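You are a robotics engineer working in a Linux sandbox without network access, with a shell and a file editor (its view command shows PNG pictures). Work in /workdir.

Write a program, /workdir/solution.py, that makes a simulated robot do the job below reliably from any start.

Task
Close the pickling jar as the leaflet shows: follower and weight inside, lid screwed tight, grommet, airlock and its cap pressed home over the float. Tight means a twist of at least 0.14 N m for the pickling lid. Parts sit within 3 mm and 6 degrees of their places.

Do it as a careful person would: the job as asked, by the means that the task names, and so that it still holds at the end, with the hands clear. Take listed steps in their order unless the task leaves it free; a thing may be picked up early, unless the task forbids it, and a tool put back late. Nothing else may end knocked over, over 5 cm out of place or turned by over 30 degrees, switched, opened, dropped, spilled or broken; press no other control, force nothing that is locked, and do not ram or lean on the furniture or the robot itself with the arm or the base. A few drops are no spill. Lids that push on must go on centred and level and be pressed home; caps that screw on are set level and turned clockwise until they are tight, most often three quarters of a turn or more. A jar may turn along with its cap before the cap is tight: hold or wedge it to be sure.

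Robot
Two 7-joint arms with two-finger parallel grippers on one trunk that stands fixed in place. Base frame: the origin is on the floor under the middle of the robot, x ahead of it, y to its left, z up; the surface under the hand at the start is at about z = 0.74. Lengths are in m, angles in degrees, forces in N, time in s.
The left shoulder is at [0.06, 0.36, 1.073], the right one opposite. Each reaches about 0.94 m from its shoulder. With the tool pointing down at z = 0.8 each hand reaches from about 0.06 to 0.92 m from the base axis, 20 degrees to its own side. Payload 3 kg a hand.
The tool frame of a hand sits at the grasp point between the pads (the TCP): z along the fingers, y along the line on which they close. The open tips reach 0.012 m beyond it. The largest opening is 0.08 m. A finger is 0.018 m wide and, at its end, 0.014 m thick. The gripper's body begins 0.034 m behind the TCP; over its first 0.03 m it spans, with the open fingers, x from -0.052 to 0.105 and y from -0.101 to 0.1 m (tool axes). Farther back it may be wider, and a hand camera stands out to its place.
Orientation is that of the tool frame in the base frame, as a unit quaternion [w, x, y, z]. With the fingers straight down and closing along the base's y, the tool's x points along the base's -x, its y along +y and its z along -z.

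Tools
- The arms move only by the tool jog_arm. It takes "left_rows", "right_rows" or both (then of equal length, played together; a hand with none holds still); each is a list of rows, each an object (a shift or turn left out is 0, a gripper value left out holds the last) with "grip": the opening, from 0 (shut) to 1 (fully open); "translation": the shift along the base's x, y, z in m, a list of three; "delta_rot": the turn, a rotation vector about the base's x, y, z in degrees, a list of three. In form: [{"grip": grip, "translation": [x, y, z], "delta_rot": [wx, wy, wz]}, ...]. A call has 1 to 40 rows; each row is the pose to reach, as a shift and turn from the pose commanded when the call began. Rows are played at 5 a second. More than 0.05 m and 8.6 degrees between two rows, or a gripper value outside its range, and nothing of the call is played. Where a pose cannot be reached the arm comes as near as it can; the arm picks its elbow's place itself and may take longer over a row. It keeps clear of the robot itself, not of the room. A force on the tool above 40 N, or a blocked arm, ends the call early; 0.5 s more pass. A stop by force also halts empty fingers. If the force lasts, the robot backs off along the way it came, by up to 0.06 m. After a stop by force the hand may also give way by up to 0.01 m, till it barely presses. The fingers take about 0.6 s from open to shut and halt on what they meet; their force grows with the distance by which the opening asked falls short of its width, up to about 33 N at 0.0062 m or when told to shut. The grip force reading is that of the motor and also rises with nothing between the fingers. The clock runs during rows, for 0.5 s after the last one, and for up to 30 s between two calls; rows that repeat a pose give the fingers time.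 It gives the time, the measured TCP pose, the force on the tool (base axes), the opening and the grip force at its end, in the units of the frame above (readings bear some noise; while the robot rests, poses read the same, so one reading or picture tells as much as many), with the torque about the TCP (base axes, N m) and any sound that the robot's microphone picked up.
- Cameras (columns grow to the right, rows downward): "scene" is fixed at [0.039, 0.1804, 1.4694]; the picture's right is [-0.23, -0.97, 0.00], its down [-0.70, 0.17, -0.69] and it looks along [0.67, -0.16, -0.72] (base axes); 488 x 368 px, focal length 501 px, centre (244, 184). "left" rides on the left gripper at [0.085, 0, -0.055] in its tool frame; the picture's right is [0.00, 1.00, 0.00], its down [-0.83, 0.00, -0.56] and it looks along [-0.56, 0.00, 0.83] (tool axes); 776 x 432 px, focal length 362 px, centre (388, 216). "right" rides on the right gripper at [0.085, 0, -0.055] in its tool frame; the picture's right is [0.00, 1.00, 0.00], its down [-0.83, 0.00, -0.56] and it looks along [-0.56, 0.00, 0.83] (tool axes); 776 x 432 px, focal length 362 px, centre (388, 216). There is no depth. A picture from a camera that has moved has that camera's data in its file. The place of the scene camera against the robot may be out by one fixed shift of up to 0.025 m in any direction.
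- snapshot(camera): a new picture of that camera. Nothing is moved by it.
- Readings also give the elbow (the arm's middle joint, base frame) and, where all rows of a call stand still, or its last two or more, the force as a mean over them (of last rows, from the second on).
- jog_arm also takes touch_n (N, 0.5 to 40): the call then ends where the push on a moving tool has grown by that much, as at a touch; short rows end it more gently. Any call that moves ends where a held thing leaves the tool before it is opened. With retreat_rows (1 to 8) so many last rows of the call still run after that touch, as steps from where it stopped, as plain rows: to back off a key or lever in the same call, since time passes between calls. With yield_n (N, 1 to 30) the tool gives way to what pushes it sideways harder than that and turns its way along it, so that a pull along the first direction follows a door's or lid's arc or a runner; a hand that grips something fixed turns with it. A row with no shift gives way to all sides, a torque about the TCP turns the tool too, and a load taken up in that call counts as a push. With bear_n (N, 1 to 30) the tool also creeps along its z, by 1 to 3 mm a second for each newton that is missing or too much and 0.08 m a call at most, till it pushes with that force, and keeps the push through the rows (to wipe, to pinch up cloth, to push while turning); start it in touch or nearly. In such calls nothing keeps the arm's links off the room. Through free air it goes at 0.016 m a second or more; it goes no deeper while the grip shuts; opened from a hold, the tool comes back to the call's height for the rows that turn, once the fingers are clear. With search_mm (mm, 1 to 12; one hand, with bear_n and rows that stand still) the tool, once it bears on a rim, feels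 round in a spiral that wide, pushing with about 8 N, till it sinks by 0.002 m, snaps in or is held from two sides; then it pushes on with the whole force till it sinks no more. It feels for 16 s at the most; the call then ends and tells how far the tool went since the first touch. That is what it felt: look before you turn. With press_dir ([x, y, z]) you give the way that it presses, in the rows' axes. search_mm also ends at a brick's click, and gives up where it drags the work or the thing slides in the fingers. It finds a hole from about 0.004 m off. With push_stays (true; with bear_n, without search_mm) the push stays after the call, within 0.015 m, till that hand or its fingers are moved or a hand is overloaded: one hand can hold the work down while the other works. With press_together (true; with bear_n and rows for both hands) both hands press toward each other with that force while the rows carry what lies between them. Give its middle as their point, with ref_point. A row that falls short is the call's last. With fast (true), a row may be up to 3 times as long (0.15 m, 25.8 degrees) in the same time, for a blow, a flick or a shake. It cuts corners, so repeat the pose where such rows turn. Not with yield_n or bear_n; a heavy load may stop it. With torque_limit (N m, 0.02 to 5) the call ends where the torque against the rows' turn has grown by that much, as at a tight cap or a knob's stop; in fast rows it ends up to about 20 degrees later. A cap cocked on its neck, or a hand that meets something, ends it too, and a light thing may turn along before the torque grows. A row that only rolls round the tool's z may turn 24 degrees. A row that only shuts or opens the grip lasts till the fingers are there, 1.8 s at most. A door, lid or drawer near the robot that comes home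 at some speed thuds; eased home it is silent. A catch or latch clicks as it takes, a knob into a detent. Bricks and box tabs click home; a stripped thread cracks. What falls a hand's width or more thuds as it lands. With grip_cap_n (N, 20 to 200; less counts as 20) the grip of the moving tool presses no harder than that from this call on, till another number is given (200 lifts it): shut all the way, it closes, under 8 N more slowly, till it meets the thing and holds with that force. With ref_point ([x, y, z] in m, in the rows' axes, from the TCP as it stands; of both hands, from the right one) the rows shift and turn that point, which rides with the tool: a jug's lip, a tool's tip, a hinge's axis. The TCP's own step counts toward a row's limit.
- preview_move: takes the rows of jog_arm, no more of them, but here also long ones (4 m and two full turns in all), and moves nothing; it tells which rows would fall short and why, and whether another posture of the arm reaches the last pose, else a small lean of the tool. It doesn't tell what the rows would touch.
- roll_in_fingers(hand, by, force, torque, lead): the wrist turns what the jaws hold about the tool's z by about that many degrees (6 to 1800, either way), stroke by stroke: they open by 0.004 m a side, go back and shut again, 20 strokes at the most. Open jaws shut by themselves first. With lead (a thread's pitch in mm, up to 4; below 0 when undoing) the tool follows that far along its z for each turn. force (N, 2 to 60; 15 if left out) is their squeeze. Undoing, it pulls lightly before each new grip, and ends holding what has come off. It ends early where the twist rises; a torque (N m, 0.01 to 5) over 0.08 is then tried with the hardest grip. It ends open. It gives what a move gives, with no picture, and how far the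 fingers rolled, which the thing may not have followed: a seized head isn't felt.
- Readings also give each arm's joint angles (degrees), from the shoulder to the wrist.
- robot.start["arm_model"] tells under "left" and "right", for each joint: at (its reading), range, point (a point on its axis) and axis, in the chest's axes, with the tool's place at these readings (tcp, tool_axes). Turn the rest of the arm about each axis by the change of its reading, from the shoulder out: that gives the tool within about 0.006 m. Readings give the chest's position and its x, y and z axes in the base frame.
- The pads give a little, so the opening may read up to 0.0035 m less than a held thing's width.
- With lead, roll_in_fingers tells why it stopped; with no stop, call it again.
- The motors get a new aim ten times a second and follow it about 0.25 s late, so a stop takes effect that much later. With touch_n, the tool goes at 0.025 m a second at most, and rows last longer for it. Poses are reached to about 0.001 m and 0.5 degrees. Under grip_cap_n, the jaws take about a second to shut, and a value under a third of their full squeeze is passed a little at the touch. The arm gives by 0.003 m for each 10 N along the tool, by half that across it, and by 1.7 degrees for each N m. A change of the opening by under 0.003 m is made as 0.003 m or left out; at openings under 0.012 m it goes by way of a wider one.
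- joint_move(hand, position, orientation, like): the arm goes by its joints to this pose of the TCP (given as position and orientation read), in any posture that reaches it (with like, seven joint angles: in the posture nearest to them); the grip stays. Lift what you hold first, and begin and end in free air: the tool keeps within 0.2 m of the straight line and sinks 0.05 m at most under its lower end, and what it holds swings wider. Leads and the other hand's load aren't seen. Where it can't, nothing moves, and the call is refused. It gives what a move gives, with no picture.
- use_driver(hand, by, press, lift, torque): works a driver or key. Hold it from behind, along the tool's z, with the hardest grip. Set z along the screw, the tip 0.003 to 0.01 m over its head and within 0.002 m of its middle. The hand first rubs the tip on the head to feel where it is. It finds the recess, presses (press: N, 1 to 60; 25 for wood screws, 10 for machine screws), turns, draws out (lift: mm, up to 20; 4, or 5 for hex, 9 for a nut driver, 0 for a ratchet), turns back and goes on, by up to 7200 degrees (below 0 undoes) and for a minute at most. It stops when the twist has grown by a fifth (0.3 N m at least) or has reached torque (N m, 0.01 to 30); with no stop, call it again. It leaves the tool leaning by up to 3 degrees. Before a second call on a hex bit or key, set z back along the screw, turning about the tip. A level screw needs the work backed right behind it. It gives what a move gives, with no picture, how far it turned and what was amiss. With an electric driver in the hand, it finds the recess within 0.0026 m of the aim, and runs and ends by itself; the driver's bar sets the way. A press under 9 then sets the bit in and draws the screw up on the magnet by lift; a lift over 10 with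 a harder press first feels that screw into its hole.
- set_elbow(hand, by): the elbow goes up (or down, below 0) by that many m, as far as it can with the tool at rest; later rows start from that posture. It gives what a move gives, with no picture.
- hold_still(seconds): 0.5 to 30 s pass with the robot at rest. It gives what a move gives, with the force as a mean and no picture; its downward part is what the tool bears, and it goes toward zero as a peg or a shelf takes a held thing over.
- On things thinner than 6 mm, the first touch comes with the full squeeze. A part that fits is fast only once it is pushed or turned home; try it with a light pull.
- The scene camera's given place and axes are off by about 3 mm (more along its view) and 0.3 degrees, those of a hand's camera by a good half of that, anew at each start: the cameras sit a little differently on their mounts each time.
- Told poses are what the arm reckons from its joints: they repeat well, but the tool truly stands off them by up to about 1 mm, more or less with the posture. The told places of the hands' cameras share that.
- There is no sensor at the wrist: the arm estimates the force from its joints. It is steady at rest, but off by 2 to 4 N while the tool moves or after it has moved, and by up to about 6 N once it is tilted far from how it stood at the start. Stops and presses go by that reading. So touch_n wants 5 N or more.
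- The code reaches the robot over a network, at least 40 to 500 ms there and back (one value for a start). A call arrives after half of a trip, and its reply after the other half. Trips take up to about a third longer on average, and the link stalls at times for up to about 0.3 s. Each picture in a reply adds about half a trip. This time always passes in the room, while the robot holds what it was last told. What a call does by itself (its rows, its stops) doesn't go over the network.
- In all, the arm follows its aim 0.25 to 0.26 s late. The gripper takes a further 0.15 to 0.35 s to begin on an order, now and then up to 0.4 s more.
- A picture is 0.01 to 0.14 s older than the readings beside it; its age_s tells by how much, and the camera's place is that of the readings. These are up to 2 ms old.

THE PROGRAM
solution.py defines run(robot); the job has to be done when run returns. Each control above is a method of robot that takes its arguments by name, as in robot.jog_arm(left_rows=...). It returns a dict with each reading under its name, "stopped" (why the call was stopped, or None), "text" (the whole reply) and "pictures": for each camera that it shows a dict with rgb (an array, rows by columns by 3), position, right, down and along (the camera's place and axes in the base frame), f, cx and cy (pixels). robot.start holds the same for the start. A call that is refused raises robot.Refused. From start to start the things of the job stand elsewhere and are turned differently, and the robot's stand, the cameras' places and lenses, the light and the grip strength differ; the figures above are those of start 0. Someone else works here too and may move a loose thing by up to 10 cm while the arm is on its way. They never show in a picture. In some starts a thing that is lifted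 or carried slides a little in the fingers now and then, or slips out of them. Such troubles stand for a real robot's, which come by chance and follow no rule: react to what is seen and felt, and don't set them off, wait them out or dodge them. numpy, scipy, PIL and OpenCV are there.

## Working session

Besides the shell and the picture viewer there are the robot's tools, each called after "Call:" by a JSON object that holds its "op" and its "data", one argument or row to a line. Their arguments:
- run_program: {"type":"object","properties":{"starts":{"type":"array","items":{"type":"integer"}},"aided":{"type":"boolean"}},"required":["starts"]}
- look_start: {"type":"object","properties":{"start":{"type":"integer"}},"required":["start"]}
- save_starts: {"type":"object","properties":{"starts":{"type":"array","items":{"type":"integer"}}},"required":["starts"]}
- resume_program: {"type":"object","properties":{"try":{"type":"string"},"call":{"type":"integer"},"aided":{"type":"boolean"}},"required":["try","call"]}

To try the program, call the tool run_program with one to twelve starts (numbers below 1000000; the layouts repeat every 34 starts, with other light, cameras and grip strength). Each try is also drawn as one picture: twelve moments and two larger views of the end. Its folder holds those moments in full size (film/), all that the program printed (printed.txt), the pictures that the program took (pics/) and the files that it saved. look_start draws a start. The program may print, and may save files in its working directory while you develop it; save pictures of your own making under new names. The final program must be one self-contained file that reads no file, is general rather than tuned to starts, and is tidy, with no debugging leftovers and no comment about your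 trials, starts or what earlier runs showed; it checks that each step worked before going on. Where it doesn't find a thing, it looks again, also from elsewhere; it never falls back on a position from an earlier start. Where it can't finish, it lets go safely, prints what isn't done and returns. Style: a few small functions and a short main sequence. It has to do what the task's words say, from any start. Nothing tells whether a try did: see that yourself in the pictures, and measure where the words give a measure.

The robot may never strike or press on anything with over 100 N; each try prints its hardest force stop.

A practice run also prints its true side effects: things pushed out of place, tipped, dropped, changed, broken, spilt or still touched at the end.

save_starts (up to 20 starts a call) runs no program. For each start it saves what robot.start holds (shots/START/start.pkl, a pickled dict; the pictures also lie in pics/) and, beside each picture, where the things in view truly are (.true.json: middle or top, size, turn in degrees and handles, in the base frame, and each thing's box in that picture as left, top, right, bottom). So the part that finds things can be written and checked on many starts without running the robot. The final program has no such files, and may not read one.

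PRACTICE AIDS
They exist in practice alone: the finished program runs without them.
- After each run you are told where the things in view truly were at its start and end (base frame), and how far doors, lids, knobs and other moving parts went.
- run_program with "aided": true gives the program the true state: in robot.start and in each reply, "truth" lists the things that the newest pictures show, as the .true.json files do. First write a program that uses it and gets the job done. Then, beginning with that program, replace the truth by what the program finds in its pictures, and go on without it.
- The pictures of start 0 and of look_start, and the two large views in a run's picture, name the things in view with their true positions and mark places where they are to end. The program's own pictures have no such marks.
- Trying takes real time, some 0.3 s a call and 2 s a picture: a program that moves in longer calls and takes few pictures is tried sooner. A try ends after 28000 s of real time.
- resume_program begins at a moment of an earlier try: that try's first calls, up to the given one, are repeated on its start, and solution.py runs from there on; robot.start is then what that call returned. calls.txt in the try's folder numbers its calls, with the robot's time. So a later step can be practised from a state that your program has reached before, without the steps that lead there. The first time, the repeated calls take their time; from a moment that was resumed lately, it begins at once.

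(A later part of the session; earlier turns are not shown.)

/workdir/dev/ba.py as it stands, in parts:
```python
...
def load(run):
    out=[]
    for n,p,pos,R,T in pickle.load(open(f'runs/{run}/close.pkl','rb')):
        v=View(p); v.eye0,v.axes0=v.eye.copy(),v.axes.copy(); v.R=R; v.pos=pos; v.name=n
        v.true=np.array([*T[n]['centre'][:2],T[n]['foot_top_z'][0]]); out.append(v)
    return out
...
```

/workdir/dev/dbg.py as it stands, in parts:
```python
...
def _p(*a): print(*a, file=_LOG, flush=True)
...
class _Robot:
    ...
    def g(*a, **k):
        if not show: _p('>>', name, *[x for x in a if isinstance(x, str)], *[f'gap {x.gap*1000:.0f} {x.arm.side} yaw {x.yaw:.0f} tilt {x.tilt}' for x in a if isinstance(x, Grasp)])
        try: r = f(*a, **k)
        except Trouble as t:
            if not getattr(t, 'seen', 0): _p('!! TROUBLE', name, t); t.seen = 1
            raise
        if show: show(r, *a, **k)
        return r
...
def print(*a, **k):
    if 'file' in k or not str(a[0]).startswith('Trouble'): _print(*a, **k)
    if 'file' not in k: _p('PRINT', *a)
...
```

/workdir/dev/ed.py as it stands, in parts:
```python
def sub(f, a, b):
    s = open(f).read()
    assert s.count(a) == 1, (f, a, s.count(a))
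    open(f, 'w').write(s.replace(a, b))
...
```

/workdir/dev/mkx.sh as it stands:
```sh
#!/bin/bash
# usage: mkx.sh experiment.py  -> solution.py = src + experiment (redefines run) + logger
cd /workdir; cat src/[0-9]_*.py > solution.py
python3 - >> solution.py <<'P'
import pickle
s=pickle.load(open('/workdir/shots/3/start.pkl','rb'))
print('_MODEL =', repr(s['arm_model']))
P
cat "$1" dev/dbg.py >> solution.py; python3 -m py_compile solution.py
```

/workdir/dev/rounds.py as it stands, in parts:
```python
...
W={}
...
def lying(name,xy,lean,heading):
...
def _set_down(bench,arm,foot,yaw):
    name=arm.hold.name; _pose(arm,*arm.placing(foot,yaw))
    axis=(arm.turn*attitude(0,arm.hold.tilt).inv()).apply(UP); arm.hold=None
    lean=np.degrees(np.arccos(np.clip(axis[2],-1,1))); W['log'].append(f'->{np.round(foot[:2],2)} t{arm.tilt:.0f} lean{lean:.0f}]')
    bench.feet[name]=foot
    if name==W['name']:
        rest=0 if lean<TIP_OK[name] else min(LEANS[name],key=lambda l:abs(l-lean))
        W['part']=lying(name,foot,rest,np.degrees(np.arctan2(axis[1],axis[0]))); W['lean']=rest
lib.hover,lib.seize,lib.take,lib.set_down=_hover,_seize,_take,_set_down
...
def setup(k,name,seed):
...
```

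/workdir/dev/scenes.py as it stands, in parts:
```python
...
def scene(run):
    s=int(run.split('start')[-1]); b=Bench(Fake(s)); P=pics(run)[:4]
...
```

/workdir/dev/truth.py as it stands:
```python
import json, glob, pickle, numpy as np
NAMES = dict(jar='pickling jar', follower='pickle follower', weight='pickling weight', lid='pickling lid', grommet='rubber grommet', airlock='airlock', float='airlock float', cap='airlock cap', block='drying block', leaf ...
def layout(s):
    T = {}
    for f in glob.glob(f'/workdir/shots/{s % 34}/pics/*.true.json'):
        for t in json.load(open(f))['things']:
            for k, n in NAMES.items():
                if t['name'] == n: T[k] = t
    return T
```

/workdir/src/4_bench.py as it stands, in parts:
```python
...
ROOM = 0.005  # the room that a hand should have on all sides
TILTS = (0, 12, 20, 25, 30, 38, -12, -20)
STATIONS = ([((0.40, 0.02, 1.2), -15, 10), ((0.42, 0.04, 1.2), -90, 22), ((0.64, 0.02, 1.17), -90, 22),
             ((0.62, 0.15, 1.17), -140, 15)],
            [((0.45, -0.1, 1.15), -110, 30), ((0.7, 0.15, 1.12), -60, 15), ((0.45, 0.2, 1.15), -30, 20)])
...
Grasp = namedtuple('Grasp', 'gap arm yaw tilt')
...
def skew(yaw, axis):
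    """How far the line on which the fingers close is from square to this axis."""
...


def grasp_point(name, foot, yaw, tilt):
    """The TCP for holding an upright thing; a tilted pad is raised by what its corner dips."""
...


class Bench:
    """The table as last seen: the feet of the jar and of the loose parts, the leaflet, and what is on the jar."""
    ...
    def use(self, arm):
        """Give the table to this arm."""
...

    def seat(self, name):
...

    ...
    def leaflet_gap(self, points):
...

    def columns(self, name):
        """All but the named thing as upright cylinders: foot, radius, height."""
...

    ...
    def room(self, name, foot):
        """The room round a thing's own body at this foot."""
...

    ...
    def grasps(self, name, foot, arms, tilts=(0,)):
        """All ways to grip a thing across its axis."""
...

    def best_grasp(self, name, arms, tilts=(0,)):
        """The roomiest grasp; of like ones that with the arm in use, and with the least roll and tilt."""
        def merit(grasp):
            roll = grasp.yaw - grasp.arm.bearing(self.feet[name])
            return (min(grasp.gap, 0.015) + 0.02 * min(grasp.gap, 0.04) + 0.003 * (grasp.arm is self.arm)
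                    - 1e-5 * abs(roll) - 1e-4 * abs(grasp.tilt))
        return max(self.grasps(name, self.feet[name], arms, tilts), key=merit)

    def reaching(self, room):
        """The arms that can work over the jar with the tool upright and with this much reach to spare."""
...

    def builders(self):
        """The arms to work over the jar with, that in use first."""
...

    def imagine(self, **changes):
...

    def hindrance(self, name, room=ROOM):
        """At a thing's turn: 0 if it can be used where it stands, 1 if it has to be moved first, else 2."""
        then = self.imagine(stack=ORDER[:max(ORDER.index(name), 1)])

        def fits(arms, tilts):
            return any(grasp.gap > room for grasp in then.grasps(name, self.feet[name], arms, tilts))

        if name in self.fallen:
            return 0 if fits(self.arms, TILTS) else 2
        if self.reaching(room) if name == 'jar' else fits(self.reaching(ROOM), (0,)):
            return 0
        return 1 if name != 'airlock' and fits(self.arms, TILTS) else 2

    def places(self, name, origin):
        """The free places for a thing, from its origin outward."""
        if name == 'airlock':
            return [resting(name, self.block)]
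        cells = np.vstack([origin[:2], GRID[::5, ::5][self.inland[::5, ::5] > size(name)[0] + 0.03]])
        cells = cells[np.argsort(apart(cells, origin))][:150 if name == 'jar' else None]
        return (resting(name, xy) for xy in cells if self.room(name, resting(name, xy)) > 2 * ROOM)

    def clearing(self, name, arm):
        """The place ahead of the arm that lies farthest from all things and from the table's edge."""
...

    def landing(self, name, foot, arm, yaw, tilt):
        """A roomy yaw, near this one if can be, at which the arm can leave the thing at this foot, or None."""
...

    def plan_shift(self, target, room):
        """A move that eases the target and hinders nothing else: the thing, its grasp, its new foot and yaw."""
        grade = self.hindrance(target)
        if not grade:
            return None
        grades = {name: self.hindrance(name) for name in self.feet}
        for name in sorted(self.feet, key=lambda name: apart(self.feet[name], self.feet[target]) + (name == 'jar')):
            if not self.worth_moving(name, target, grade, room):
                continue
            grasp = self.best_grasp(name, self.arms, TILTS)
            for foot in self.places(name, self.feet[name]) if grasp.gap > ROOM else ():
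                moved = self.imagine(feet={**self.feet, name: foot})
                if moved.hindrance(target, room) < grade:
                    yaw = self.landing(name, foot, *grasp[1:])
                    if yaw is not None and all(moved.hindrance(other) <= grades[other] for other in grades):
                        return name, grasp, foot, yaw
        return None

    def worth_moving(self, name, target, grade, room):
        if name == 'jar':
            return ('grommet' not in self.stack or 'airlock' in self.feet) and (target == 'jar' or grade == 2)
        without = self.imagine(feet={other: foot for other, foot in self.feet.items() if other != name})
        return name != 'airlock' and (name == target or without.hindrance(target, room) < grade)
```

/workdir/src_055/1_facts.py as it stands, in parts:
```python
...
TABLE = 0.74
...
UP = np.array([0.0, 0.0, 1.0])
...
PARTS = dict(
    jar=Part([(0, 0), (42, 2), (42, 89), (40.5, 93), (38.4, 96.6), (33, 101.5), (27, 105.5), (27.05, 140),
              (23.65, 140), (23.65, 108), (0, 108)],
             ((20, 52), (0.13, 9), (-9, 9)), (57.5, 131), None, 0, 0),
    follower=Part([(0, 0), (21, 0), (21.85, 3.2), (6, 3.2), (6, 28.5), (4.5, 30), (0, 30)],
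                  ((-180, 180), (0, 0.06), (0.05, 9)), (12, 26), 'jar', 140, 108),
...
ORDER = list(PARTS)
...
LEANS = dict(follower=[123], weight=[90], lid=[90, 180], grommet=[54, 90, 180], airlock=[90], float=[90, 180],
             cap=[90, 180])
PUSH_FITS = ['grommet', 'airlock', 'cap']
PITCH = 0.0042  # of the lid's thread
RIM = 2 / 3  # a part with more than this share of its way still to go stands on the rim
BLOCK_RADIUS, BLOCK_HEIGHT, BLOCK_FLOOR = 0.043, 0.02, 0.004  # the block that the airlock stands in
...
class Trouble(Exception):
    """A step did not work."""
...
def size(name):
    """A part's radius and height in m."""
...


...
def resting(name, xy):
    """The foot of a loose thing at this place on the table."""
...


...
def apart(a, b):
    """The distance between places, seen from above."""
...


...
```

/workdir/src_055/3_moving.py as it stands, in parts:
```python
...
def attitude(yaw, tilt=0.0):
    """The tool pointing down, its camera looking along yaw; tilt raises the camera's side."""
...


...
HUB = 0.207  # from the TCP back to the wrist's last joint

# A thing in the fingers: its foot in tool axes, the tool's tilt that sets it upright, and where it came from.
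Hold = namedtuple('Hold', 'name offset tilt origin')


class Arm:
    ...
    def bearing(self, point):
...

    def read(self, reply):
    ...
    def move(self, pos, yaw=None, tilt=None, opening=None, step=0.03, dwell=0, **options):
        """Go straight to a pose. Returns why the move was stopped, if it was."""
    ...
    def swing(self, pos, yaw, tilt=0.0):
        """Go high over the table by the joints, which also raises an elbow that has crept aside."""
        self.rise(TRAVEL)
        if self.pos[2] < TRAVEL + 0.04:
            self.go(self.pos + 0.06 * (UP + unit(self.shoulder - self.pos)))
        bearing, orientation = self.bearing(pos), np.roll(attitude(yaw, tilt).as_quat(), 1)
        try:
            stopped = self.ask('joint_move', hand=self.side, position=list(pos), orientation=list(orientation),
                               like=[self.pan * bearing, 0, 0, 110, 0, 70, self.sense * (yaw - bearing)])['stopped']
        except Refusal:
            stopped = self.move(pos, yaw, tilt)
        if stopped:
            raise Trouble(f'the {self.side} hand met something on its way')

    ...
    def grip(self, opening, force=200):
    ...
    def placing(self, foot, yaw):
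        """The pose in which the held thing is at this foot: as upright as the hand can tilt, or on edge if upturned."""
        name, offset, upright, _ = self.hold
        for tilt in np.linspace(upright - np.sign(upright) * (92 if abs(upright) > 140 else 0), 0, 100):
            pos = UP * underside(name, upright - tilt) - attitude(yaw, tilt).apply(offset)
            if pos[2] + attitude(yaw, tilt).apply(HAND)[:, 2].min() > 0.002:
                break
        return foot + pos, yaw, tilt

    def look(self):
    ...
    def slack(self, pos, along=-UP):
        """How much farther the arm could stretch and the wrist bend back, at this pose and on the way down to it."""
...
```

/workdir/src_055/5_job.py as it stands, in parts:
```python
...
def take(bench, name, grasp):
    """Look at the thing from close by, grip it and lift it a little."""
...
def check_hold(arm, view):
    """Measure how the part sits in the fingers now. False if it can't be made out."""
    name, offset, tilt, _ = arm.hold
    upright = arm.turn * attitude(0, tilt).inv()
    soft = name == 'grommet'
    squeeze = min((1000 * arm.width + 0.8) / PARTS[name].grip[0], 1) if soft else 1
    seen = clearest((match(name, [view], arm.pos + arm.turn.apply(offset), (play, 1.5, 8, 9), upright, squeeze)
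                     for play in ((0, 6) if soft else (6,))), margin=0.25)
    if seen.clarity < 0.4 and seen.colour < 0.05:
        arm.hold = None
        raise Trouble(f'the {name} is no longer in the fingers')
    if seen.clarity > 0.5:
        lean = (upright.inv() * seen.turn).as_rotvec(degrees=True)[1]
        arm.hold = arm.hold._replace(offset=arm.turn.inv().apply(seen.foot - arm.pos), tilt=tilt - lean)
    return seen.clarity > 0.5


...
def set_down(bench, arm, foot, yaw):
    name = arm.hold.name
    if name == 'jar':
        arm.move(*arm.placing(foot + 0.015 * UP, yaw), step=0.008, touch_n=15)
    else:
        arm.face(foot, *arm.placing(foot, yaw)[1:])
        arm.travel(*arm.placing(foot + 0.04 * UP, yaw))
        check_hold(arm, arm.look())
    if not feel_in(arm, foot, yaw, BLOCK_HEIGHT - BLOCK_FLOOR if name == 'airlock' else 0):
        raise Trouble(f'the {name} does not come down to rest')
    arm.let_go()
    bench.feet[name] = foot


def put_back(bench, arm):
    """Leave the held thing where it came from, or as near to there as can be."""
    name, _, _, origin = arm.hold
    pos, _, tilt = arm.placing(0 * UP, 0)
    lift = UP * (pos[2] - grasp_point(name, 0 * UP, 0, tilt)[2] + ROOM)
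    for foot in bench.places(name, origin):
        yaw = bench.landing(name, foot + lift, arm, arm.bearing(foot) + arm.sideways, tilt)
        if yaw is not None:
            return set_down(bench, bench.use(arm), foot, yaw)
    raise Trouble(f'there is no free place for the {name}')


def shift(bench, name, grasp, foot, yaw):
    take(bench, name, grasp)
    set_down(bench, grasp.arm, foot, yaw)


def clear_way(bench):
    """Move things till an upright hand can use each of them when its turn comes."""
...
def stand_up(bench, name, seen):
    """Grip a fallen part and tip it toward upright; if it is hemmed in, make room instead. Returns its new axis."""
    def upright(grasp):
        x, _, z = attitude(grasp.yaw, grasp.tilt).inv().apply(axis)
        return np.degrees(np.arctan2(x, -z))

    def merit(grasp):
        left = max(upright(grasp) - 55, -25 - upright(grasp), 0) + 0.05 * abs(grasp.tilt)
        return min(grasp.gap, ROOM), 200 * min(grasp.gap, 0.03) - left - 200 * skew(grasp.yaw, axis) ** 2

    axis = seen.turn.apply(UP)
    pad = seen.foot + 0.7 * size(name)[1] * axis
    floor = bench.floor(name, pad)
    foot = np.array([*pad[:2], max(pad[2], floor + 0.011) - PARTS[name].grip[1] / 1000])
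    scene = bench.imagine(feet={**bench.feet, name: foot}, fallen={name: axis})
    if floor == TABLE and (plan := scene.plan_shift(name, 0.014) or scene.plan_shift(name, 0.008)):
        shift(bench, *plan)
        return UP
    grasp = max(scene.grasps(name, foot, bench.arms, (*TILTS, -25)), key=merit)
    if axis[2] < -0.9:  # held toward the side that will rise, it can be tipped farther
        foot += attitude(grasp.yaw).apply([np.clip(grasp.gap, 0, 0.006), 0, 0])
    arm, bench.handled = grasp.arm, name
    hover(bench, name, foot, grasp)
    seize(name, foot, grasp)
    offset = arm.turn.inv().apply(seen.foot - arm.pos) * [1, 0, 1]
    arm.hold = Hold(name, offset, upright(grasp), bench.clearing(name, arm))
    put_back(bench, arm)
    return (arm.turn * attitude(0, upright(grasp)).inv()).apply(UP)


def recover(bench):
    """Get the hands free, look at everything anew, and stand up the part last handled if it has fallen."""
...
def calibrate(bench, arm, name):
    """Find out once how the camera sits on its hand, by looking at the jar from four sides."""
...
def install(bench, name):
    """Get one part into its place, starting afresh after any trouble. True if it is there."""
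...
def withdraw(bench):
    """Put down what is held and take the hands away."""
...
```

```bash
cd /workdir; cat dev/ed.py; PYTHONPATH=dev python3 - <<'E'
from ed import *
sub(F,"""             cap=[90, 180])
""","""             cap=[90, 180])
# How many degrees off such an angle, or off upright, a part may be let go and still settle there.
SWAY = dict(jar=10, follower=45, weight=45, lid=45, grommet=22, airlock=8, float=22, cap=45)
""")
sub(M,"""# A thing in the fingers: its foot in tool axes, the tool's tilt that sets it upright, and where it came from.
Hold = namedtuple('Hold', 'name offset tilt origin')
""","""# A thing in the fingers: its foot in tool axes, the tool's tilt that sets it upright, where it came from,
# and the angle from upright at which it is to be left.
Hold = namedtuple('Hold', 'name offset tilt origin lean', defaults=[0])
""")
sub(M,"""        except Refusal:
            stopped = self.move(pos, yaw, tilt)
""","""        except Refusal:
            via = pos - HUB * (attitude(yaw, tilt).apply(UP) + UP)
            stopped = self.move(via, self.yaw, 0) or self.move(via, yaw, 0) or self.move(pos, yaw, tilt)
""")
sub(M,'''        """The pose in which the held thing is at this foot: as upright as the hand can tilt, or on edge if upturned."""
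        name, offset, upright, _ = self.hold
        for tilt in np.linspace(upright - np.sign(upright) * (92 if abs(upright) > 140 else 0), 0, 100):
''','''        """The pose in which the held thing is at this place, as near to its lean as the hand can tilt."""
        name, offset, upright, _, lean = self.hold
        for tilt in np.linspace(upright - np.sign(upright) * lean, 0, 100):
''')
sub(M,"        return foot + pos, yaw, tilt\n","        return foot + (pos * UP if lean else pos), yaw, tilt\n")
sub(B,"""TILTS = (0, 12, 20, 25, 30, 38, -12, -20)
""","""TILTS = (0, 12, 20, 25, 30, 38, -12, -20)
STOOP = -25  # gripped with this tilt, a lying part can be tipped the farthest
""")
sub(B,"""        if name == 'airlock':
            return [resting(name, self.block)]
        cells = np.vstack""","""        cells = np.vstack""")
sub(B,"""        return (resting(name, xy) for xy in cells if self.room(name, resting(name, xy)) > 2 * ROOM)
""","""        return (foot for foot in np.c_[cells, np.full(len(cells), TABLE)] if self.room(name, foot) > 2 * ROOM)
""")
sub(B,'''    def plan_shift(self, target, room):
''','''    def lifters(self, name):
        """The arms that can stand a fallen part up; the airlock stands only in its block."""
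        return [arm for arm in self.arms
                if name != 'airlock' or self.landing(name, self.block, arm, 0, STOOP + 90) is not None]

    def laying(self, name, foot, arm, tilt):
        """A yaw at which the arm can leave the held part lying there with room for a better grip, or None."""
        if self.room(name, foot) < size(name)[1] / 2:
            return None
        regrips = list(self.grasps(name, foot, self.lifters(name), [STOOP]))
        ways = [(min(grasp.gap, again.gap - ROOM), grasp.yaw) for grasp in self.grasps(name, foot, [arm], [tilt])
                for again in regrips if np.cos(np.radians(again.yaw - grasp.yaw)) * np.sign(arm.hold.tilt) > 0.99]
        gap, yaw = max(ways, default=(0, None))
        return yaw if gap > ROOM else None

    def plan_shift(self, target, room):
''')
sub(J,"    name, offset, tilt, _ = arm.hold\n","    name, offset, tilt, *_ = arm.hold\n")
sub(J,"BLOCK_HEIGHT - BLOCK_FLOOR if name == 'airlock' else 0):","BLOCK_HEIGHT - BLOCK_FLOOR if foot[2] > TABLE + 0.001 else 0):")
s=open(J).read(); a=s.index('def put_back'); b=s.index('def shift')
s=s[:a]+'''def put_back(bench, arm):
    """Leave the held thing near where it came from: upright if can be, else lying ready for a better grip."""
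    name, _, upright, origin, _ = arm.hold
    for lean in (0, *LEANS.get(name, ())):
        arm.hold = arm.hold._replace(lean=lean)
        pos, _, tilt = arm.placing(0 * UP, 0)
        if abs(abs(upright - tilt) - lean) > SWAY[name]:
            continue
        lift = UP * (pos[2] - grasp_point(name, 0 * UP, 0, tilt)[2] + ROOM)
        for foot in bench.places(name, origin) if lean or name != 'airlock' else [resting(name, bench.block)]:
            yaw = (bench.laying(name, foot + lift, arm, tilt) if lean else
                   bench.landing(name, foot + lift, arm, arm.bearing(foot) + arm.sideways, tilt))
            if yaw is not None:
                return set_down(bench, bench.use(arm), foot, yaw)
    raise Trouble(f'there is no free place for the {name}')


'''+s[b:]
open(J,'w').write(s)
sub(J,"""        left = max(upright(grasp) - 55, -25 - upright(grasp), 0) + 0.05 * abs(grasp.tilt)
""","""        left = max(upright(grasp) - 55, -25 - upright(grasp), 40 * (grasp.arm not in lifters)) + 0.05 * abs(grasp.tilt)
""")
sub(J,"""    axis = seen.turn.apply(UP)
    pad = seen.foot""","""    axis, lifters = seen.turn.apply(UP), bench.lifters(name)
    pad = seen.foot""")
sub(J,"""    grasp = max(scene.grasps(name, foot, bench.arms, (*TILTS, -25)), key=merit)
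""","""    spots = [foot] + [foot + attitude(yaw).apply([0.005, 0, -0.002]) for yaw in range(0, 360, 45)]
    grasp, foot = max(((grasp, at) for at in spots for grasp in scene.grasps(name, at, bench.arms, (*TILTS, STOOP))),
                      key=lambda way: (min(way[0].gap, ROOM), way[1] is foot, merit(way[0])))
""")
sub(J,"""        return min(grasp.gap, ROOM), 200 * min(grasp.gap, 0.03) - left - 200 * skew(grasp.yaw, axis) ** 2
""","""        return 200 * min(grasp.gap, 0.03) - left - 200 * skew(grasp.yaw, axis) ** 2
""")
E
cd dev; export OMP_NUM_THREADS=1 OPENBLAS_NUM_THREADS=1; (timeout 570 python3 rounds.py 0 0 float cap airlock follower > /tmp/r0.txt 2>&1 & timeout 570 python3 rounds.py 1 0 float cap airlock follower > /tmp/r1.txt 2>&1; wait); cat /tmp/r0.txt /tmp/r1.txt | cut -d' ' -f1,2 | sort | uniq -c; cat /tmp/r0.txt /tmp/r1.txt | grep -v '^ok' | cut -c1-330
```

```text
def sub(f, a, b):
    s = open(f).read()
    assert s.count(a) == 1, (f, a, s.count(a))
    open(f, 'w').write(s.replace(a, b))
F, S, M, B, J = ['/workdir/src/' + n for n in ('1_facts.py', '2_seeing.py', '3_moving.py', '4_bench.py', '5_job.py')]
      2 DEAD airlock
      6 DEAD cap
      3 DEAD float
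      1 LOOP airlock
      1 STUCK follower
     31 ok airlock
     28 ok cap
     31 ok float
     33 ok follower
DEAD float 2 0 n 1 2s [0.601 0.105] lean 90 hd 331: no hand can get at the float (-0)
DEAD float 16 0 n 1 1s [ 0.619 -0.109] lean 90 hd 255: no hand can get at the float (-0)
DEAD cap 10 0 n 1 2s [ 0.82  -0.062] lean 180 hd 101: no hand can get at the cap (-0)
DEAD cap 20 0 n 1 6s [ 0.586 -0.01 ] lean 180 hd 103: no hand can get at the cap (-0)
DEAD cap 28 0 n 1 1s [0.654 0.086] lean 90 hd 248: no hand can get at the cap (-0)
LOOP airlock 4 0 n 6 8s [ 0.554 -0.183] lean 90 hd 80: [air r t-20 g9 ->[ 0.78 -0.12] t-20 lean90] [air r t30 g19 ->[ 0.77 -0.14] t30 lean90] [air r t0 g7 ->[ 0.77 -0.14] t-0 lean90] [air r t0 g7 ->[ 0.77 -0.14] t-0 lean90] [air r t0 g7 ->[ 0.77 -0.14] t-0 lean90] [air r t0 g7 ->[ 0.77 -0.14] t-0 lean90]
DEAD airlock 26 0 n 1 6s [0.392 0.119] lean 90 hd 266: no hand can get at the airlock (-1)
DEAD float 9 0 n 1 2s [0.471 0.033] lean 90 hd 304: no hand can get at the float (-2)
DEAD cap 1 0 n 1 6s [ 0.609 -0.04 ] lean 180 hd 193: no hand can get at the cap (-0)
DEAD cap 17 0 n 1 1s [0.53  0.112] lean 90 hd 253: no hand can get at the cap (-1)
DEAD cap 27 0 n 1 2s [ 0.617 -0.07 ] lean 90 hd 186: no hand can get at the cap (-0)
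DEAD airlock 1 0 n 1 33s [ 0.431 -0.184] lean 90 hd 330: no hand can get at the airlock (-0)
STUCK follower 21 0 n 1 29s [ 0.557 -0.022] lean 123 hd 279: [fol r t-25 g6 ->[ 0.86 -0.32] t63 lean36]
```

```bash
cd /workdir/dev; cat > dead.py <<'E'
from rounds import *
cases=[('float',k) for k in (2,16,20,9,23)]+[('grommet',11),('weight',22),('follower',10)]+[('cap',k) for k in (10,20,28,1,17,27)]+[('airlock',k) for k in (26,28,1)]
for name,k in cases:
    b=setup(k,name,0); seen=W['part']; axis=seen.turn.apply(UP); pad=seen.foot+0.7*size(name)[1]*axis
    foot=np.array([*pad[:2],max(pad[2],TABLE+0.011)-PARTS[name].grip[1]/1000])
    sc=b.imagine(feet={**b.feet,name:foot},fallen={name:axis}); free=b.imagine(feet={**b.feet,name:foot})
    def ok(g,at=foot): return g.arm.slack(grasp_point(name,at,g.yaw,g.tilt),attitude(g.yaw,g.tilt).apply(UP))>0
    best=lambda gs:max(gs,key=lambda g:g.gap,default=Grasp(-1,b.arm,0,0))
    f=lambda g:f'{g.gap*1000:.0f}({g.arm.side[0]} t{g.tilt})'
    allg=[g for g in free.grasps(name,foot,b.arms,(*TILTS,-25,-32,-38,44)) if ok(g)]
    spots=[foot+attitude(yaw).apply([0.005,0,-0.002]) for yaw in range(0,360,45)]
    nud=[g for at in spots for g in free.grasps(name,at,b.arms,(*TILTS,-25,-32,44)) if ok(g,at)]
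    near=sorted([(apart(base,foot)-r,r,h) for base,r,h in sc.columns(name)])[:1]
    print(name,k,W['log'][0],'| now',f(best(g for g in allg if skew(g.yaw,axis)<0.4 and -26<g.tilt<40)),'tilts',f(best(g for g in allg if skew(g.yaw,axis)<0.4)),
      'nudge',f(best(g for g in nud if skew(g.yaw,axis)<0.4 and -26<g.tilt<40)),'both',f(best(g for g in nud if skew(g.yaw,axis)<0.4)),
      'ends',f(best(g for g in nud if skew(g.yaw,axis)>0.9)),'any',f(best(nud)),
      '| near',np.round(np.array(near)*1000).astype(int).tolist(),'leaf',round(b.leaflet_gap(foot)*1000))
E
python3 dead.py; cat hand.py | head -40
```

```text
float 2 [0.601 0.105] lean 90 hd 331: | now -15(l t30) tilts -15(l t30) nudge -10(l t30) both -10(l t30) ends -0(l t-32) any -0(l t-32) | near [[20, 42, 100]] leaf 165
float 16 [ 0.619 -0.109] lean 90 hd 255: | now -14(r t-25) tilts -14(r t-25) nudge -8(r t-25) both -8(r t-25) ends 14(r t-25) any 21(r t38) | near [[51, 42, 100]] leaf 79
float 20 [ 0.549 -0.005] lean 180 hd 333: | now -1(l t-25) tilts -0(l t44) nudge 4(l t-25) both 4(l t-25) ends -1000(l t0) any 4(l t-25) | near [[28, 42, 100]] leaf 139
float 9 [0.471 0.033] lean 90 hd 304: | now -22(l t20) tilts -22(l t20) nudge -16(l t20) both -16(l t20) ends -4(l t-32) any -4(l t-32) | near [[12, 42, 100]] leaf 111
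float 23 [0.656 0.173] lean 180 hd 55: | now -4(r t-25) tilts -2(l t-32) nudge 1(l t-25) both 1(l t-25) ends -1000(l t0) any 1(l t-25) | near [[25, 42, 100]] leaf 288
grommet 11 [ 0.496 -0.055] lean 54 hd 52: | now -6(l t38) tilts -6(r t-32) nudge -2(l t38) both -2(l t38) ends -1000(l t0) any 16(r t38) | near [[26, 43, 20]] leaf 103
weight 22 [ 0.741 -0.064] lean 90 hd 219: | now -21(r t12) tilts -21(r t12) nudge -16(r t12) both -16(r t12) ends -8(r t0) any -8(r t0) | near [[43, 42, 100]] leaf 26
follower 10 [0.826 0.007] lean 123 hd 68: | now -4(r t-25) tilts -4(r t-25) nudge 1(r t-25) both 1(r t-25) ends -1000(r t0) any 14(l t-25) | near [[88, 42, 100]] leaf 241
cap 10 [ 0.82  -0.062] lean 180 hd 101: | now -26(r t38) tilts -23(r t44) nudge -24(r t12) both -21(l t-32) ends -1000(r t0) any -21(l t-32) | near [[21, 42, 100]] leaf 185
cap 20 [ 0.586 -0.01 ] lean 180 hd 103: | now -6(r t-25) tilts -2(r t-32) nudge -1(r t-25) both -0(r t-32) ends -1000(l t0) any -0(r t-32) | near [[23, 42, 100]] leaf 144
cap 28 [0.654 0.086] lean 90 hd 248: | now -7(l t-25) tilts -7(l t-25) nudge -3(r t20) both -3(l t-32) ends 7(r t-32) any 7(l t-32) | near [[23, 42, 100]] leaf 225
cap 1 [ 0.609 -0.04 ] lean 180 hd 193: | now -5(r t38) tilts -2(l t-32) nudge -1(l t-25) both -0(l t-32) ends -1000(r t0) any -0(l t-32) | near [[23, 42, 100]] leaf 214
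cap 17 [0.53  0.112] lean 90 hd 253: | now -4(l t20) tilts -4(l t20) nudge -1(l t25) both 1(l t-32) ends 9(l t-32) any 9(l t-32) | near [[25, 42, 100]] leaf 271
cap 27 [ 0.617 -0.07 ] lean 90 hd 186: | now -4(r t25) tilts -0(r t-32) nudge -1(r t38) both 5(r t-32) ends 5(l t-32) any 8(l t-32) | near [[24, 42, 100]] leaf 147
airlock 26 [0.392 0.119] lean 90 hd 266: | now -3(l t25) tilts -2(r t-32) nudge -1(l t30) both 3(r t-32) ends 6(l t-32) any 6(l t-32) | near [[25, 42, 100]] leaf 254
airlock 28 [0.475 0.12 ] lean 90 hd 202: | now -3(l t30) tilts -2(r t-32) nudge 1(l t38) both 1(l t44) ends 29(l t0) any 29(l t0) | near [[31, 43, 20]] leaf 223
airlock 1 [ 0.431 -0.184] lean 90 hd 330: | now -7(l t38) tilts -6(l t44) nudge -4(l t38) both -3(l t-32) ends 26(l t0) any 26(l t0) | near [[26, 43, 20]] leaf 87
import pickle, numpy as np, cv2
from scipy.spatial.transform import Rotation as Rot
def proj(p,X):
    d=np.asarray(X)-p['position']; z=d@p['along']
    return np.stack([p['cx']+p['f']*(d@p['right'])/z,p['cy']+p['f']*(d@p['down'])/z],-1)
log=pickle.load(open('runs/007_start31/hand.pkl','rb'))
out=[]
for i,(p,pos,q,w) in enumerate(log):
    R=Rot.from_quat([*q[1:],q[0]])
    # rectify onto the plane through the TCP facing the camera
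    ax=R.apply([1,0,0]) if i==0 else R.apply([0,1,0])
    half,res=(0.15,0.0004) if i in(0,1,4) else (0.075,0.0002)
    a=np.arange(-half,half,res); z=np.arange(-half*1.3,half*0.3,res)
    A,Z=np.meshgrid(a,z)
    X=np.array(pos)+A[...,None]*ax+Z[...,None]*R.apply([0,0,1])
    uv=proj(p,X).astype(np.float32)-0.5
    im=cv2.remap(p['rgb'][:,:,::-1],uv[...,0],uv[...,1],cv2.INTER_CUBIC).copy()
    st=0.02 if half>0.1 else 0.01
    for t in np.arange(-0.2,0.2,st):
        x=int(round((t+half)/res)); y=int(round((t+half*1.3)/res))
        o=im.copy(); cv2.line(o,(x,0),(x,999),(0,255,255),1); cv2.line(o,(0,y),(999,y),(0,255,255),1); im=cv2.addWeighted(im,.7,o,.3,0)
        cv2.putText(im,'%d'%round(t*1000),(x,12),0,0.35,(0,0,255)); cv2.putText(im,'%d'%round(t*1000),(0,y),0,0.35,(0,0,255))
    out.append(im[:600,:750])
cv2.imwrite('v/a.png',np.vstack([np.hstack([out[0],out[1]]),np.hstack([out[2],out[3]])]))
```

```bash
cd /workdir; PYTHONPATH=dev python3 - <<'E'
from ed import *
sub(J,"""    spots = [foot] + [foot + attitude(yaw).apply([0.005, 0, -0.002]) for yaw in range(0, 360, 45)]
    grasp, foot = max(((grasp, at) for at in spots for grasp in scene.grasps(name, at, bench.arms, (*TILTS, STOOP))),
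                      key=lambda way: (min(way[0].gap, ROOM), way[1] is foot, merit(way[0])))
""","""    grasp = max(scene.grasps(name, foot, bench.arms, (*TILTS, STOOP)), key=merit)
""")
sub(J,"""        return 200 * min(grasp.gap, 0.03) - left""","""        return min(grasp.gap, ROOM), 200 * min(grasp.gap, 0.03) - left""")
sub(B,'''    def best_grasp(self''','''    def tilts(self, name):
        """The tilts to grip a thing with; once the airlock is on it, the jar can only be taken from the side."""
        return (80,) if name == 'jar' and 'grommet' in self.stack and 'airlock' not in self.feet else TILTS

    def best_grasp(self''')
sub(B,"return 1 if name != 'airlock' and fits(self.arms, TILTS) else 2","return 1 if name != 'airlock' and fits(self.arms, self.tilts(name)) else 2")
sub(B,"grasp = self.best_grasp(name, self.arms, TILTS)","grasp = self.best_grasp(name, self.arms, self.tilts(name))")
sub(B,"            return ('grommet' not in self.stack or 'airlock' in self.feet) and (target == 'jar' or grade == 2)","            return target == 'jar' or grade == 2")
E
cd dev; cat > one.py <<'E'
from rounds import *
name,k,seed=sys.argv[1],int(sys.argv[2]),int(sys.argv[3])
b=setup(k,name,seed); print(W['log'],{n:np.round(f[:2],2).tolist() for n,f in b.feet.items()},b.block,b.leaflet,[a.side for a in b.lifters(name)],[a.side for a in b.builders()])
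pb=lib.put_back
def put_back2(bench,arm):
    print('hold',arm.hold, arm.yaw); pb(bench,arm); print(W['log'][-1])
lib.put_back=put_back2
for n in range(2):
    b.feet.pop(name,None); lib.stand_up(b,name,W['part'])
    if W['lean']==0: break
if W['lean']==0:
    print('hindrance',b.hindrance(name),[(a.side,round(a.slack(b.seat('lid')),3)) for a in b.arms],b.best_grasp(name,b.arms,TILTS),b.best_grasp(name,b.builders()))
E
python3 one.py airlock 4 0; python3 one.py follower 21 0
```

```text
['[ 0.554 -0.183] lean 90 hd 80:'] {'float': [0.7, -0.01], 'cap': [0.45, 0.09], 'jar': [0.62, -0.12]} [ 0.50514205 -0.07928005  0.74      ] (array([ 0.678, -0.272]), array([-0.1391731 ,  0.99026807])) ['left', 'right'] ['left', 'right']
hold Hold(name='airlock', offset=array([ 0.04415577,  0.        , -0.00987326]), tilt=np.float64(-110.0), origin=array([ 0.765, -0.14 ,  0.74 ]), lean=0) 83.9090692095696
->[ 0.78 -0.12] t-20 lean90]
hold Hold(name='airlock', offset=array([ 0.03828943, -0.        ,  0.02941026]), tilt=np.float64(-59.999999999999986), origin=array([ 0.765, -0.14 ,  0.74 ]), lean=0) -84.41078055494748
->[ 0.77 -0.14] t30 lean90]
['[ 0.557 -0.022] lean 123 hd 279:'] {'float': [0.41, 0.14], 'cap': [0.3, 0.16], 'grommet': [0.36, 0.05], 'lid': [0.7, 0.01], 'weight': [0.49, 0.09], 'jar': [0.7, 0.13], 'airlock': [0.46, -0.04]} [ 0.46404666 -0.04020408  0.74      ] (array([ 0.495, -0.188]), array([0.0348995 , 0.99939083])) ['left', 'right'] ['left']
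hold Hold(name='follower', offset=array([-0.01811303, -0.        ,  0.00467068]), tilt=np.float64(99.07210198191932), origin=array([ 0.795, -0.395,  0.74 ]), lean=0) 114.74466102382041
->[ 0.86 -0.32] t63 lean36]
hindrance 2 [('left', np.float64(0.097)), ('right', np.float64(-0.021))] Grasp(gap=np.float64(0.002694795898494473), arm=<lib.Arm object at 0x7f5fcf16cb90>, yaw=np.float64(101.88097973100318), tilt=38) Grasp(gap=np.float64(-0.2550033042746179), arm=<lib.Arm object at 0x7f5fb527b0e0>, yaw=np.float64(-40.54395387698853), tilt=0)
```

```bash
cd /workdir/dev; python3 - <<'E'
s=open('rounds.py').read()
s=s.replace("apply(UP); arm.hold=None","apply(UP); real=arm.pos+arm.turn.apply(arm.hold.offset); arm.hold=None").replace("W['part']=lying(name,foot,rest,","W['part']=lying(name,real,rest,")
open('rounds.py','w').write(s)
E
export OMP_NUM_THREADS=1 OPENBLAS_NUM_THREADS=1; for h in 0 1; do (python3 rounds.py $h 0 float cap airlock; python3 rounds.py $h 1 float cap grommet lid weight airlock follower) > /tmp/r$h.txt 2>&1 & done; sleep 570; cat /tmp/r0.txt /tmp/r1.txt | cut -d' ' -f1,2 | sort | uniq -c; cat /tmp/r0.txt /tmp/r1.txt | grep -v '^ok' | cut -c1-330
```

```text
      3 DEAD airlock
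      3 DEAD float
     31 ok airlock
     52 ok cap
     65 ok float
     17 ok grommet
     17 ok lid
      1 ok weight
DEAD airlock 26 0 n 1 7s [0.392 0.119] lean 90 hd 266: no hand can get at the airlock (-3)
DEAD airlock 28 0 n 1 45s [0.475 0.12 ] lean 90 hd 202: no hand can get at the airlock (-3)
DEAD float 4 1 n 1 96s [ 0.558 -0.086] lean 180 hd 109: no hand can get at the float (-1)
DEAD float 9 0 n 1 14s [0.471 0.033] lean 90 hd 304: no hand can get at the float (-22)
DEAD airlock 1 0 n 1 43s [ 0.431 -0.184] lean 90 hd 330: no hand can get at the airlock (-4)
DEAD float 29 1 n 1 87s [ 0.673 -0.265] lean 180 hd 221: no hand can get at the float (-1)
```

```bash
cd /workdir; cat > dev/x35.py <<'E'


def topple(bench, name):
    """Lay an upright part on its side with the program's own moves."""
    grasp = bench.best_grasp(name, bench.arms, (-25, -20))
    if grasp.gap < 0.003: return False
    arm = grasp.arm
    take(bench, name, grasp)
    arm.hold = arm.hold._replace(lean=90 if name != 'follower' else 100)
    pos, _, tilt = arm.placing(0 * UP, 0)
    lift = UP * (pos[2] - grasp_point(name, 0 * UP, 0, tilt)[2] + ROOM)
    for foot in bench.places(name, bench.clearing(name, arm)):
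        yaw = bench.landing(name, foot + lift, arm, arm.bearing(foot) + arm.sideways, tilt) if bench.room(name, foot) > 0.035 else None
        if yaw is not None:
            set_down(bench, arm, foot, yaw)
            return True
    put_back(bench, arm)
    return False


def shove(bench, name):
    grasp = bench.best_grasp('jar', bench.arms, bench.tilts('jar'))
    _p('==== JAR', grasp.gap, grasp.arm.side, grasp.yaw, grasp.tilt)
    for foot in bench.places('jar', bench.feet['jar']):
        if apart(foot, bench.feet['jar']) > 0.04 and bench.imagine(feet={**bench.feet, 'jar': foot}).reaching(0.02):
            yaw = bench.landing('jar', foot, *grasp[1:])
            if yaw is not None:
                shift(bench, 'jar', grasp, foot, yaw)
                return _p('==== JAR MOVED to', foot, _T.get('jar'))


def run(robot):
    global stand_up, STOOP
    bench = Bench(robot)
    recover(bench)
    for arm in bench.reaching(ROOM): calibrate(bench, arm, 'follower')
    k = int(round(robot.start['truth'][0]['centre'][0] * 1000))
    for name in ORDER[1:]:
        if name in [('follower', 'float'), ('airlock', 'cap'), ('grommet', 'airlock', 'float')][k % 3]:
            try:
                _p('==== CASE', name)
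                clear_way(bench)
                if topple(bench, name):
                    _p('==== TIPPED', _T.get(name))
                    real, plain = stand_up, Bench.grasps
                    def first(bench, name, seen):
                        global stand_up
                        stand_up = real
                        Bench.grasps = lambda b, n, f, a, t=(0,): plain(b, n, f, a, (12, 20) if len(t) == 9 else t)
                        try: return real(bench, name, seen)
                        finally: Bench.grasps = plain
                    stand_up = first
                    try: recover(bench)
                    finally: stand_up = real
                    _p('==== RESULT', name, _T.get(name))
            except Trouble as t:
                _p('==== FAILED', name, t, _T.get(name))
                try: recover(bench)
                except Trouble: pass
        if name == ('float', 'cap')[k % 2]:
            try: shove(bench, name)
            except Trouble as t:
                _p('==== FAILED jar', t)
                try: recover(bench)
                except Trouble: pass
        if not install(bench, name): break
    withdraw(bench)
    print('done', bench.stack)
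E
dev/mkx.sh dev/x35.py; cd dev; python3 - <<'E'
from lib import *
for s in range(34):
    try:
        t=json.load(open(glob.glob(f'/workdir/shots/{s}/pics/*scene*.true.json')[0])); t=t if isinstance(t,list) else t['things']; k=int(round(t[0]['centre'][0]*1000)); print(s,t[0]['name'],k%3,k%2,end=' | ')
    except Exception as e: print(s,repr(e)[:60],end=' | ')
E
echo; cat /tmp/r0.txt /tmp/r1.txt | cut -d' ' -f1,2 | sort | uniq -c
```

```text
0 pickling jar 1 0 | 1 pickling jar 2 0 | 2 pickling jar 0 1 | 3 pickling jar 2 1 | 4 pickling jar 0 0 | 5 pickling jar 0 1 | 6 pickling jar 1 1 | 7 pickling jar 1 0 | 8 pickling jar 1 0 | 9 pickling jar 0 0 | 10 pickling jar 0 0 | 11 pickling jar 0 1 | 12 pickling jar 0 0 | 13 pickling jar 1 1 | 14 pickling jar 2 1 | 15 pickling jar 2 0 | 16 pickling jar 0 1 | 17 pickling jar 0 0 | 18 pickling jar 1 1 | 19 pickling jar 0 0 | 20 pickling jar 1 0 | 21 pickling jar 2 0 | 22 pickling jar 0 1 | 23 pickling jar 1 1 | 24 pickling jar 2 0 | 25 pickling jar 0 1 | 26 pickling jar 0 0 | 27 pickling jar 2 0 | 28 pickling jar 1 0 | 29 pickling jar 1 1 | 30 pickling jar 2 1 | 31 pickling jar 0 0 | 32 pickling jar 1 1 | 33 pickling jar 2 0 | 
      5 DEAD airlock
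      3 DEAD float
      1 DEAD weight
     46 ok airlock
     68 ok cap
     65 ok float
     17 ok follower
     27 ok grommet
     17 ok lid
     16 ok weight
```

Call:
{"op": "run_program", "data": {
  "starts": [12,29,3,8,16,21],
  "aided": true
}}

```text
start 12: the program ran to its end; ended at 1661 s after 600 calls; force stops 0; side effects: pj follower on the floor; picture: runs/057_start12/film.png
truly, at the start (base frame, m): pickling jar middle [0.576, 0.038, 0.81], turned -23.0 degrees; pickle follower middle [0.794, 0.122, 0.755], turned 36.0 degrees; pickling weight middle [0.696, 0.145, 0.749], turned -87.0 degrees; airlock float middle [0.394, 0.039, 0.755], turned -43.0 degrees; pickling lid middle [0.735, -0.082, 0.751], turned -18.0 degrees; rubber grommet middle [0.406, -0.111, 0.749], turned -19.0 degrees; airlock middle [0.407, -0.043, 0.777], turned -169.0 degrees; airlock cap middle [0.522, 0.193, 0.746], turned 36.0 degrees; pickling jar leaflet middle [0.649, -0.271, 0.873], turned -171.0 degrees; drying block middle [0.407, -0.043, 0.75], turned -169.0 degrees
truly, at the end (base frame, m): pickling jar middle [0.576, 0.038, 0.81], turned -23.0 degrees; pickling weight middle [0.696, 0.145, 0.749], turned -87.0 degrees; airlock float middle [0.394, 0.039, 0.755], turned -43.0 degrees; pickling lid middle [0.735, -0.082, 0.751], turned -18.0 degrees; rubber grommet middle [0.406, -0.111, 0.749], turned -19.0 degrees; airlock middle [0.407, -0.043, 0.777], turned -169.0 degrees; airlock cap middle [0.522, 0.193, 0.746], turned 36.0 degrees
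done ['jar']

start 29: the program ran to its end; ended at 2916 s after 1251 calls; force stops 0; side effects: none; picture: runs/057_start29/film.png
truly, at the start (base frame, m): pickling jar middle [0.697, -0.116, 0.81], turned 16.0 degrees; pickle follower middle [0.846, -0.026, 0.755], turned 112.0 degrees; pickling weight middle [0.633, -0.006, 0.749], turned -172.0 degrees; airlock float middle [0.691, -0.235, 0.755], turned -178.0 degrees; pickling lid middle [0.744, 0.039, 0.751], turned 34.0 degrees; rubber grommet middle [0.791, -0.164, 0.749], turned -97.0 degrees; airlock middle [0.52, -0.04, 0.777], turned 169.0 degrees; airlock cap middle [0.59, 0.081, 0.746], turned 60.0 degrees; pickling jar leaflet middle [0.644, -0.38, 0.873], turned -175.0 degrees; drying block middle [0.52, -0.04, 0.75], turned 169.0 degrees
truly, at the end (base frame, m): pickling jar middle [0.709, -0.109, 0.81], turned -13.0 degrees; pickle follower middle [0.71, -0.108, 0.863], turned 157.0 degrees; airlock float middle [0.691, -0.235, 0.755], turned -178.0 degrees; pickling lid middle [0.709, -0.109, 0.878], turned 53.0 degrees; rubber grommet middle [0.709, -0.109, 0.89], turned -91.0 degrees; airlock middle [0.708, -0.108, 0.916], turned -116.0 degrees; airlock cap middle [0.59, 0.081, 0.746], turned 60.0 degrees
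done ['jar', 'follower', 'weight', 'lid', 'grommet']

start 3: the program ran to its end; ended at 1605 s after 672 calls; force stops 0; side effects: pj grommet on the floor; picture: runs/057_start3/film.png
truly, at the start (base frame, m): pickling jar middle [0.641, 0.03, 0.81], turned -138.0 degrees; pickle follower middle [0.494, 0.02, 0.755], turned -140.0 degrees; pickling weight middle [0.361, 0.055, 0.749], turned -77.0 degrees; airlock float middle [0.644, -0.061, 0.755], turned -52.0 degrees; pickling lid middle [0.842, 0.063, 0.751], turned -98.0 degrees; rubber grommet middle [0.699, 0.119, 0.749], turned 172.0 degrees; airlock middle [0.437, -0.088, 0.777], turned -176.0 degrees; airlock cap middle [0.344, -0.016, 0.746], turned 33.0 degrees; pickling jar leaflet middle [0.627, -0.297, 0.873], turned -175.0 degrees; drying block middle [0.437, -0.088, 0.75], turned -176.0 degrees
truly, at the end (base frame, m): pickling jar middle [0.653, 0.03, 0.81], turned -164.0 degrees; pickle follower middle [0.652, 0.03, 0.863], turned 60.0 degrees; pickling weight middle [0.651, 0.03, 0.861], turned -144.0 degrees; airlock float middle [0.646, -0.081, 0.755], turned -54.0 degrees; pickling lid middle [0.653, 0.03, 0.878], turned -87.0 degrees; airlock middle [0.437, -0.088, 0.777], turned -176.0 degrees; airlock cap middle [0.344, -0.016, 0.746], turned 33.0 degrees
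done ['jar', 'follower', 'weight', 'lid']

start 8: the program ran to its end; ended at 2292 s after 1000 calls; force stops 0; side effects: pj airlock on the floor; picture: runs/057_start8/film.png
truly, at the start (base frame, m): pickling jar middle [0.826, -0.104, 0.81], turned -105.0 degrees; pickle follower middle [0.857, 0.088, 0.755], turned 171.0 degrees; pickling weight middle [0.504, 0.096, 0.749], turned 47.0 degrees; airlock float middle [0.638, 0.066, 0.755], turned 128.0 degrees; pickling lid middle [0.708, 0.017, 0.751], turned 109.0 degrees; rubber grommet middle [0.496, -0.147, 0.749], turned 24.0 degrees; airlock middle [0.581, -0.136, 0.777], turned -165.0 degrees; airlock cap middle [0.447, -0.054, 0.746], turned -24.0 degrees; pickling jar leaflet middle [0.678, -0.318, 0.873], turned -171.0 degrees; drying block middle [0.581, -0.136, 0.75], turned -165.0 degrees
truly, at the end (base frame, m): pickling jar middle [0.779, -0.096, 0.81], turned 163.0 degrees; pickle follower middle [0.78, -0.096, 0.863], turned -157.0 degrees; airlock float middle [0.638, 0.066, 0.755], turned 128.0 degrees; pickling lid middle [0.779, -0.096, 0.878], turned -32.0 degrees; rubber grommet middle [0.779, -0.096, 0.89], turned 95.0 degrees; airlock cap middle [0.447, -0.054, 0.746], turned -24.0 degrees
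done ['jar', 'follower', 'weight', 'lid', 'grommet']

start 16: the program ran to its end; ended at 1538 s after 676 calls; force stops 0; side effects: none; picture: runs/057_start16/film.png
truly, at the start (base frame, m): pickling jar middle [0.537, -0.066, 0.81], turned 31.0 degrees; pickle follower middle [0.783, -0.148, 0.755], turned -56.0 degrees; pickling weight middle [0.765, 0.055, 0.749], turned -43.0 degrees; airlock float middle [0.379, 0.02, 0.755], turned -48.0 degrees; pickling lid middle [0.597, 0.121, 0.751], turned -23.0 degrees; rubber grommet middle [0.63, -0.129, 0.749], turned -71.0 degrees; airlock middle [0.377, -0.102, 0.777], turned 165.0 degrees; airlock cap middle [0.318, 0.005, 0.746], turned -129.0 degrees; pickling jar leaflet middle [0.514, -0.325, 0.873], turned -172.0 degrees
truly, at the end (base frame, m): pickling jar middle [0.51, -0.05, 0.81], turned 6.0 degrees; pickle follower middle [0.51, -0.052, 0.863], turned 38.0 degrees; airlock float middle [0.51, -0.049, 0.929], turned 118.0 degrees; pickling lid middle [0.51, -0.05, 0.878], turned 26.0 degrees; rubber grommet middle [0.51, -0.05, 0.89], turned 9.0 degrees; airlock middle [0.51, -0.05, 0.916], turned 91.0 degrees; airlock cap middle [0.51, -0.05, 0.946], turned 153.0 degrees
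done ['jar', 'follower', 'weight', 'lid', 'grommet', 'airlock', 'float', 'cap']

start 21: the program ran to its end; ended at 2672 s after 1183 calls; force stops 0; side effects: none; picture: runs/057_start21/film.png
truly, at the start (base frame, m): pickling jar middle [0.704, 0.127, 0.81], turned -20.0 degrees; pickle follower middle [0.473, -0.124, 0.755], turned -174.0 degrees; pickling weight middle [0.495, 0.093, 0.749], turned 97.0 degrees; airlock float middle [0.408, 0.137, 0.755], turned -123.0 degrees; pickling lid middle [0.702, 0.012, 0.751], turned 27.0 degrees; rubber grommet middle [0.358, 0.051, 0.749], turned -70.0 degrees; airlock middle [0.465, -0.04, 0.777], turned 150.0 degrees; airlock cap middle [0.301, 0.16, 0.746], turned 4.0 degrees; pickling jar leaflet middle [0.492, -0.284, 0.873], turned 178.0 degrees
truly, at the end (base frame, m): pickling jar middle [0.724, 0.132, 0.81], turned -81.0 degrees; pickle follower middle [0.725, 0.133, 0.863], turned 137.0 degrees; pickling weight middle [0.726, 0.132, 0.861], turned -25.0 degrees; airlock float middle [0.408, 0.137, 0.755], turned -123.0 degrees; pickling lid middle [0.724, 0.132, 0.878], turned -15.0 degrees; rubber grommet middle [0.724, 0.132, 0.89], turned 137.0 degrees; airlock middle [0.724, 0.132, 0.917], turned 135.0 degrees; airlock cap middle [0.301, 0.16, 0.746], turned 4.0 degrees
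done ['jar', 'follower', 'weight', 'lid', 'grommet']
```

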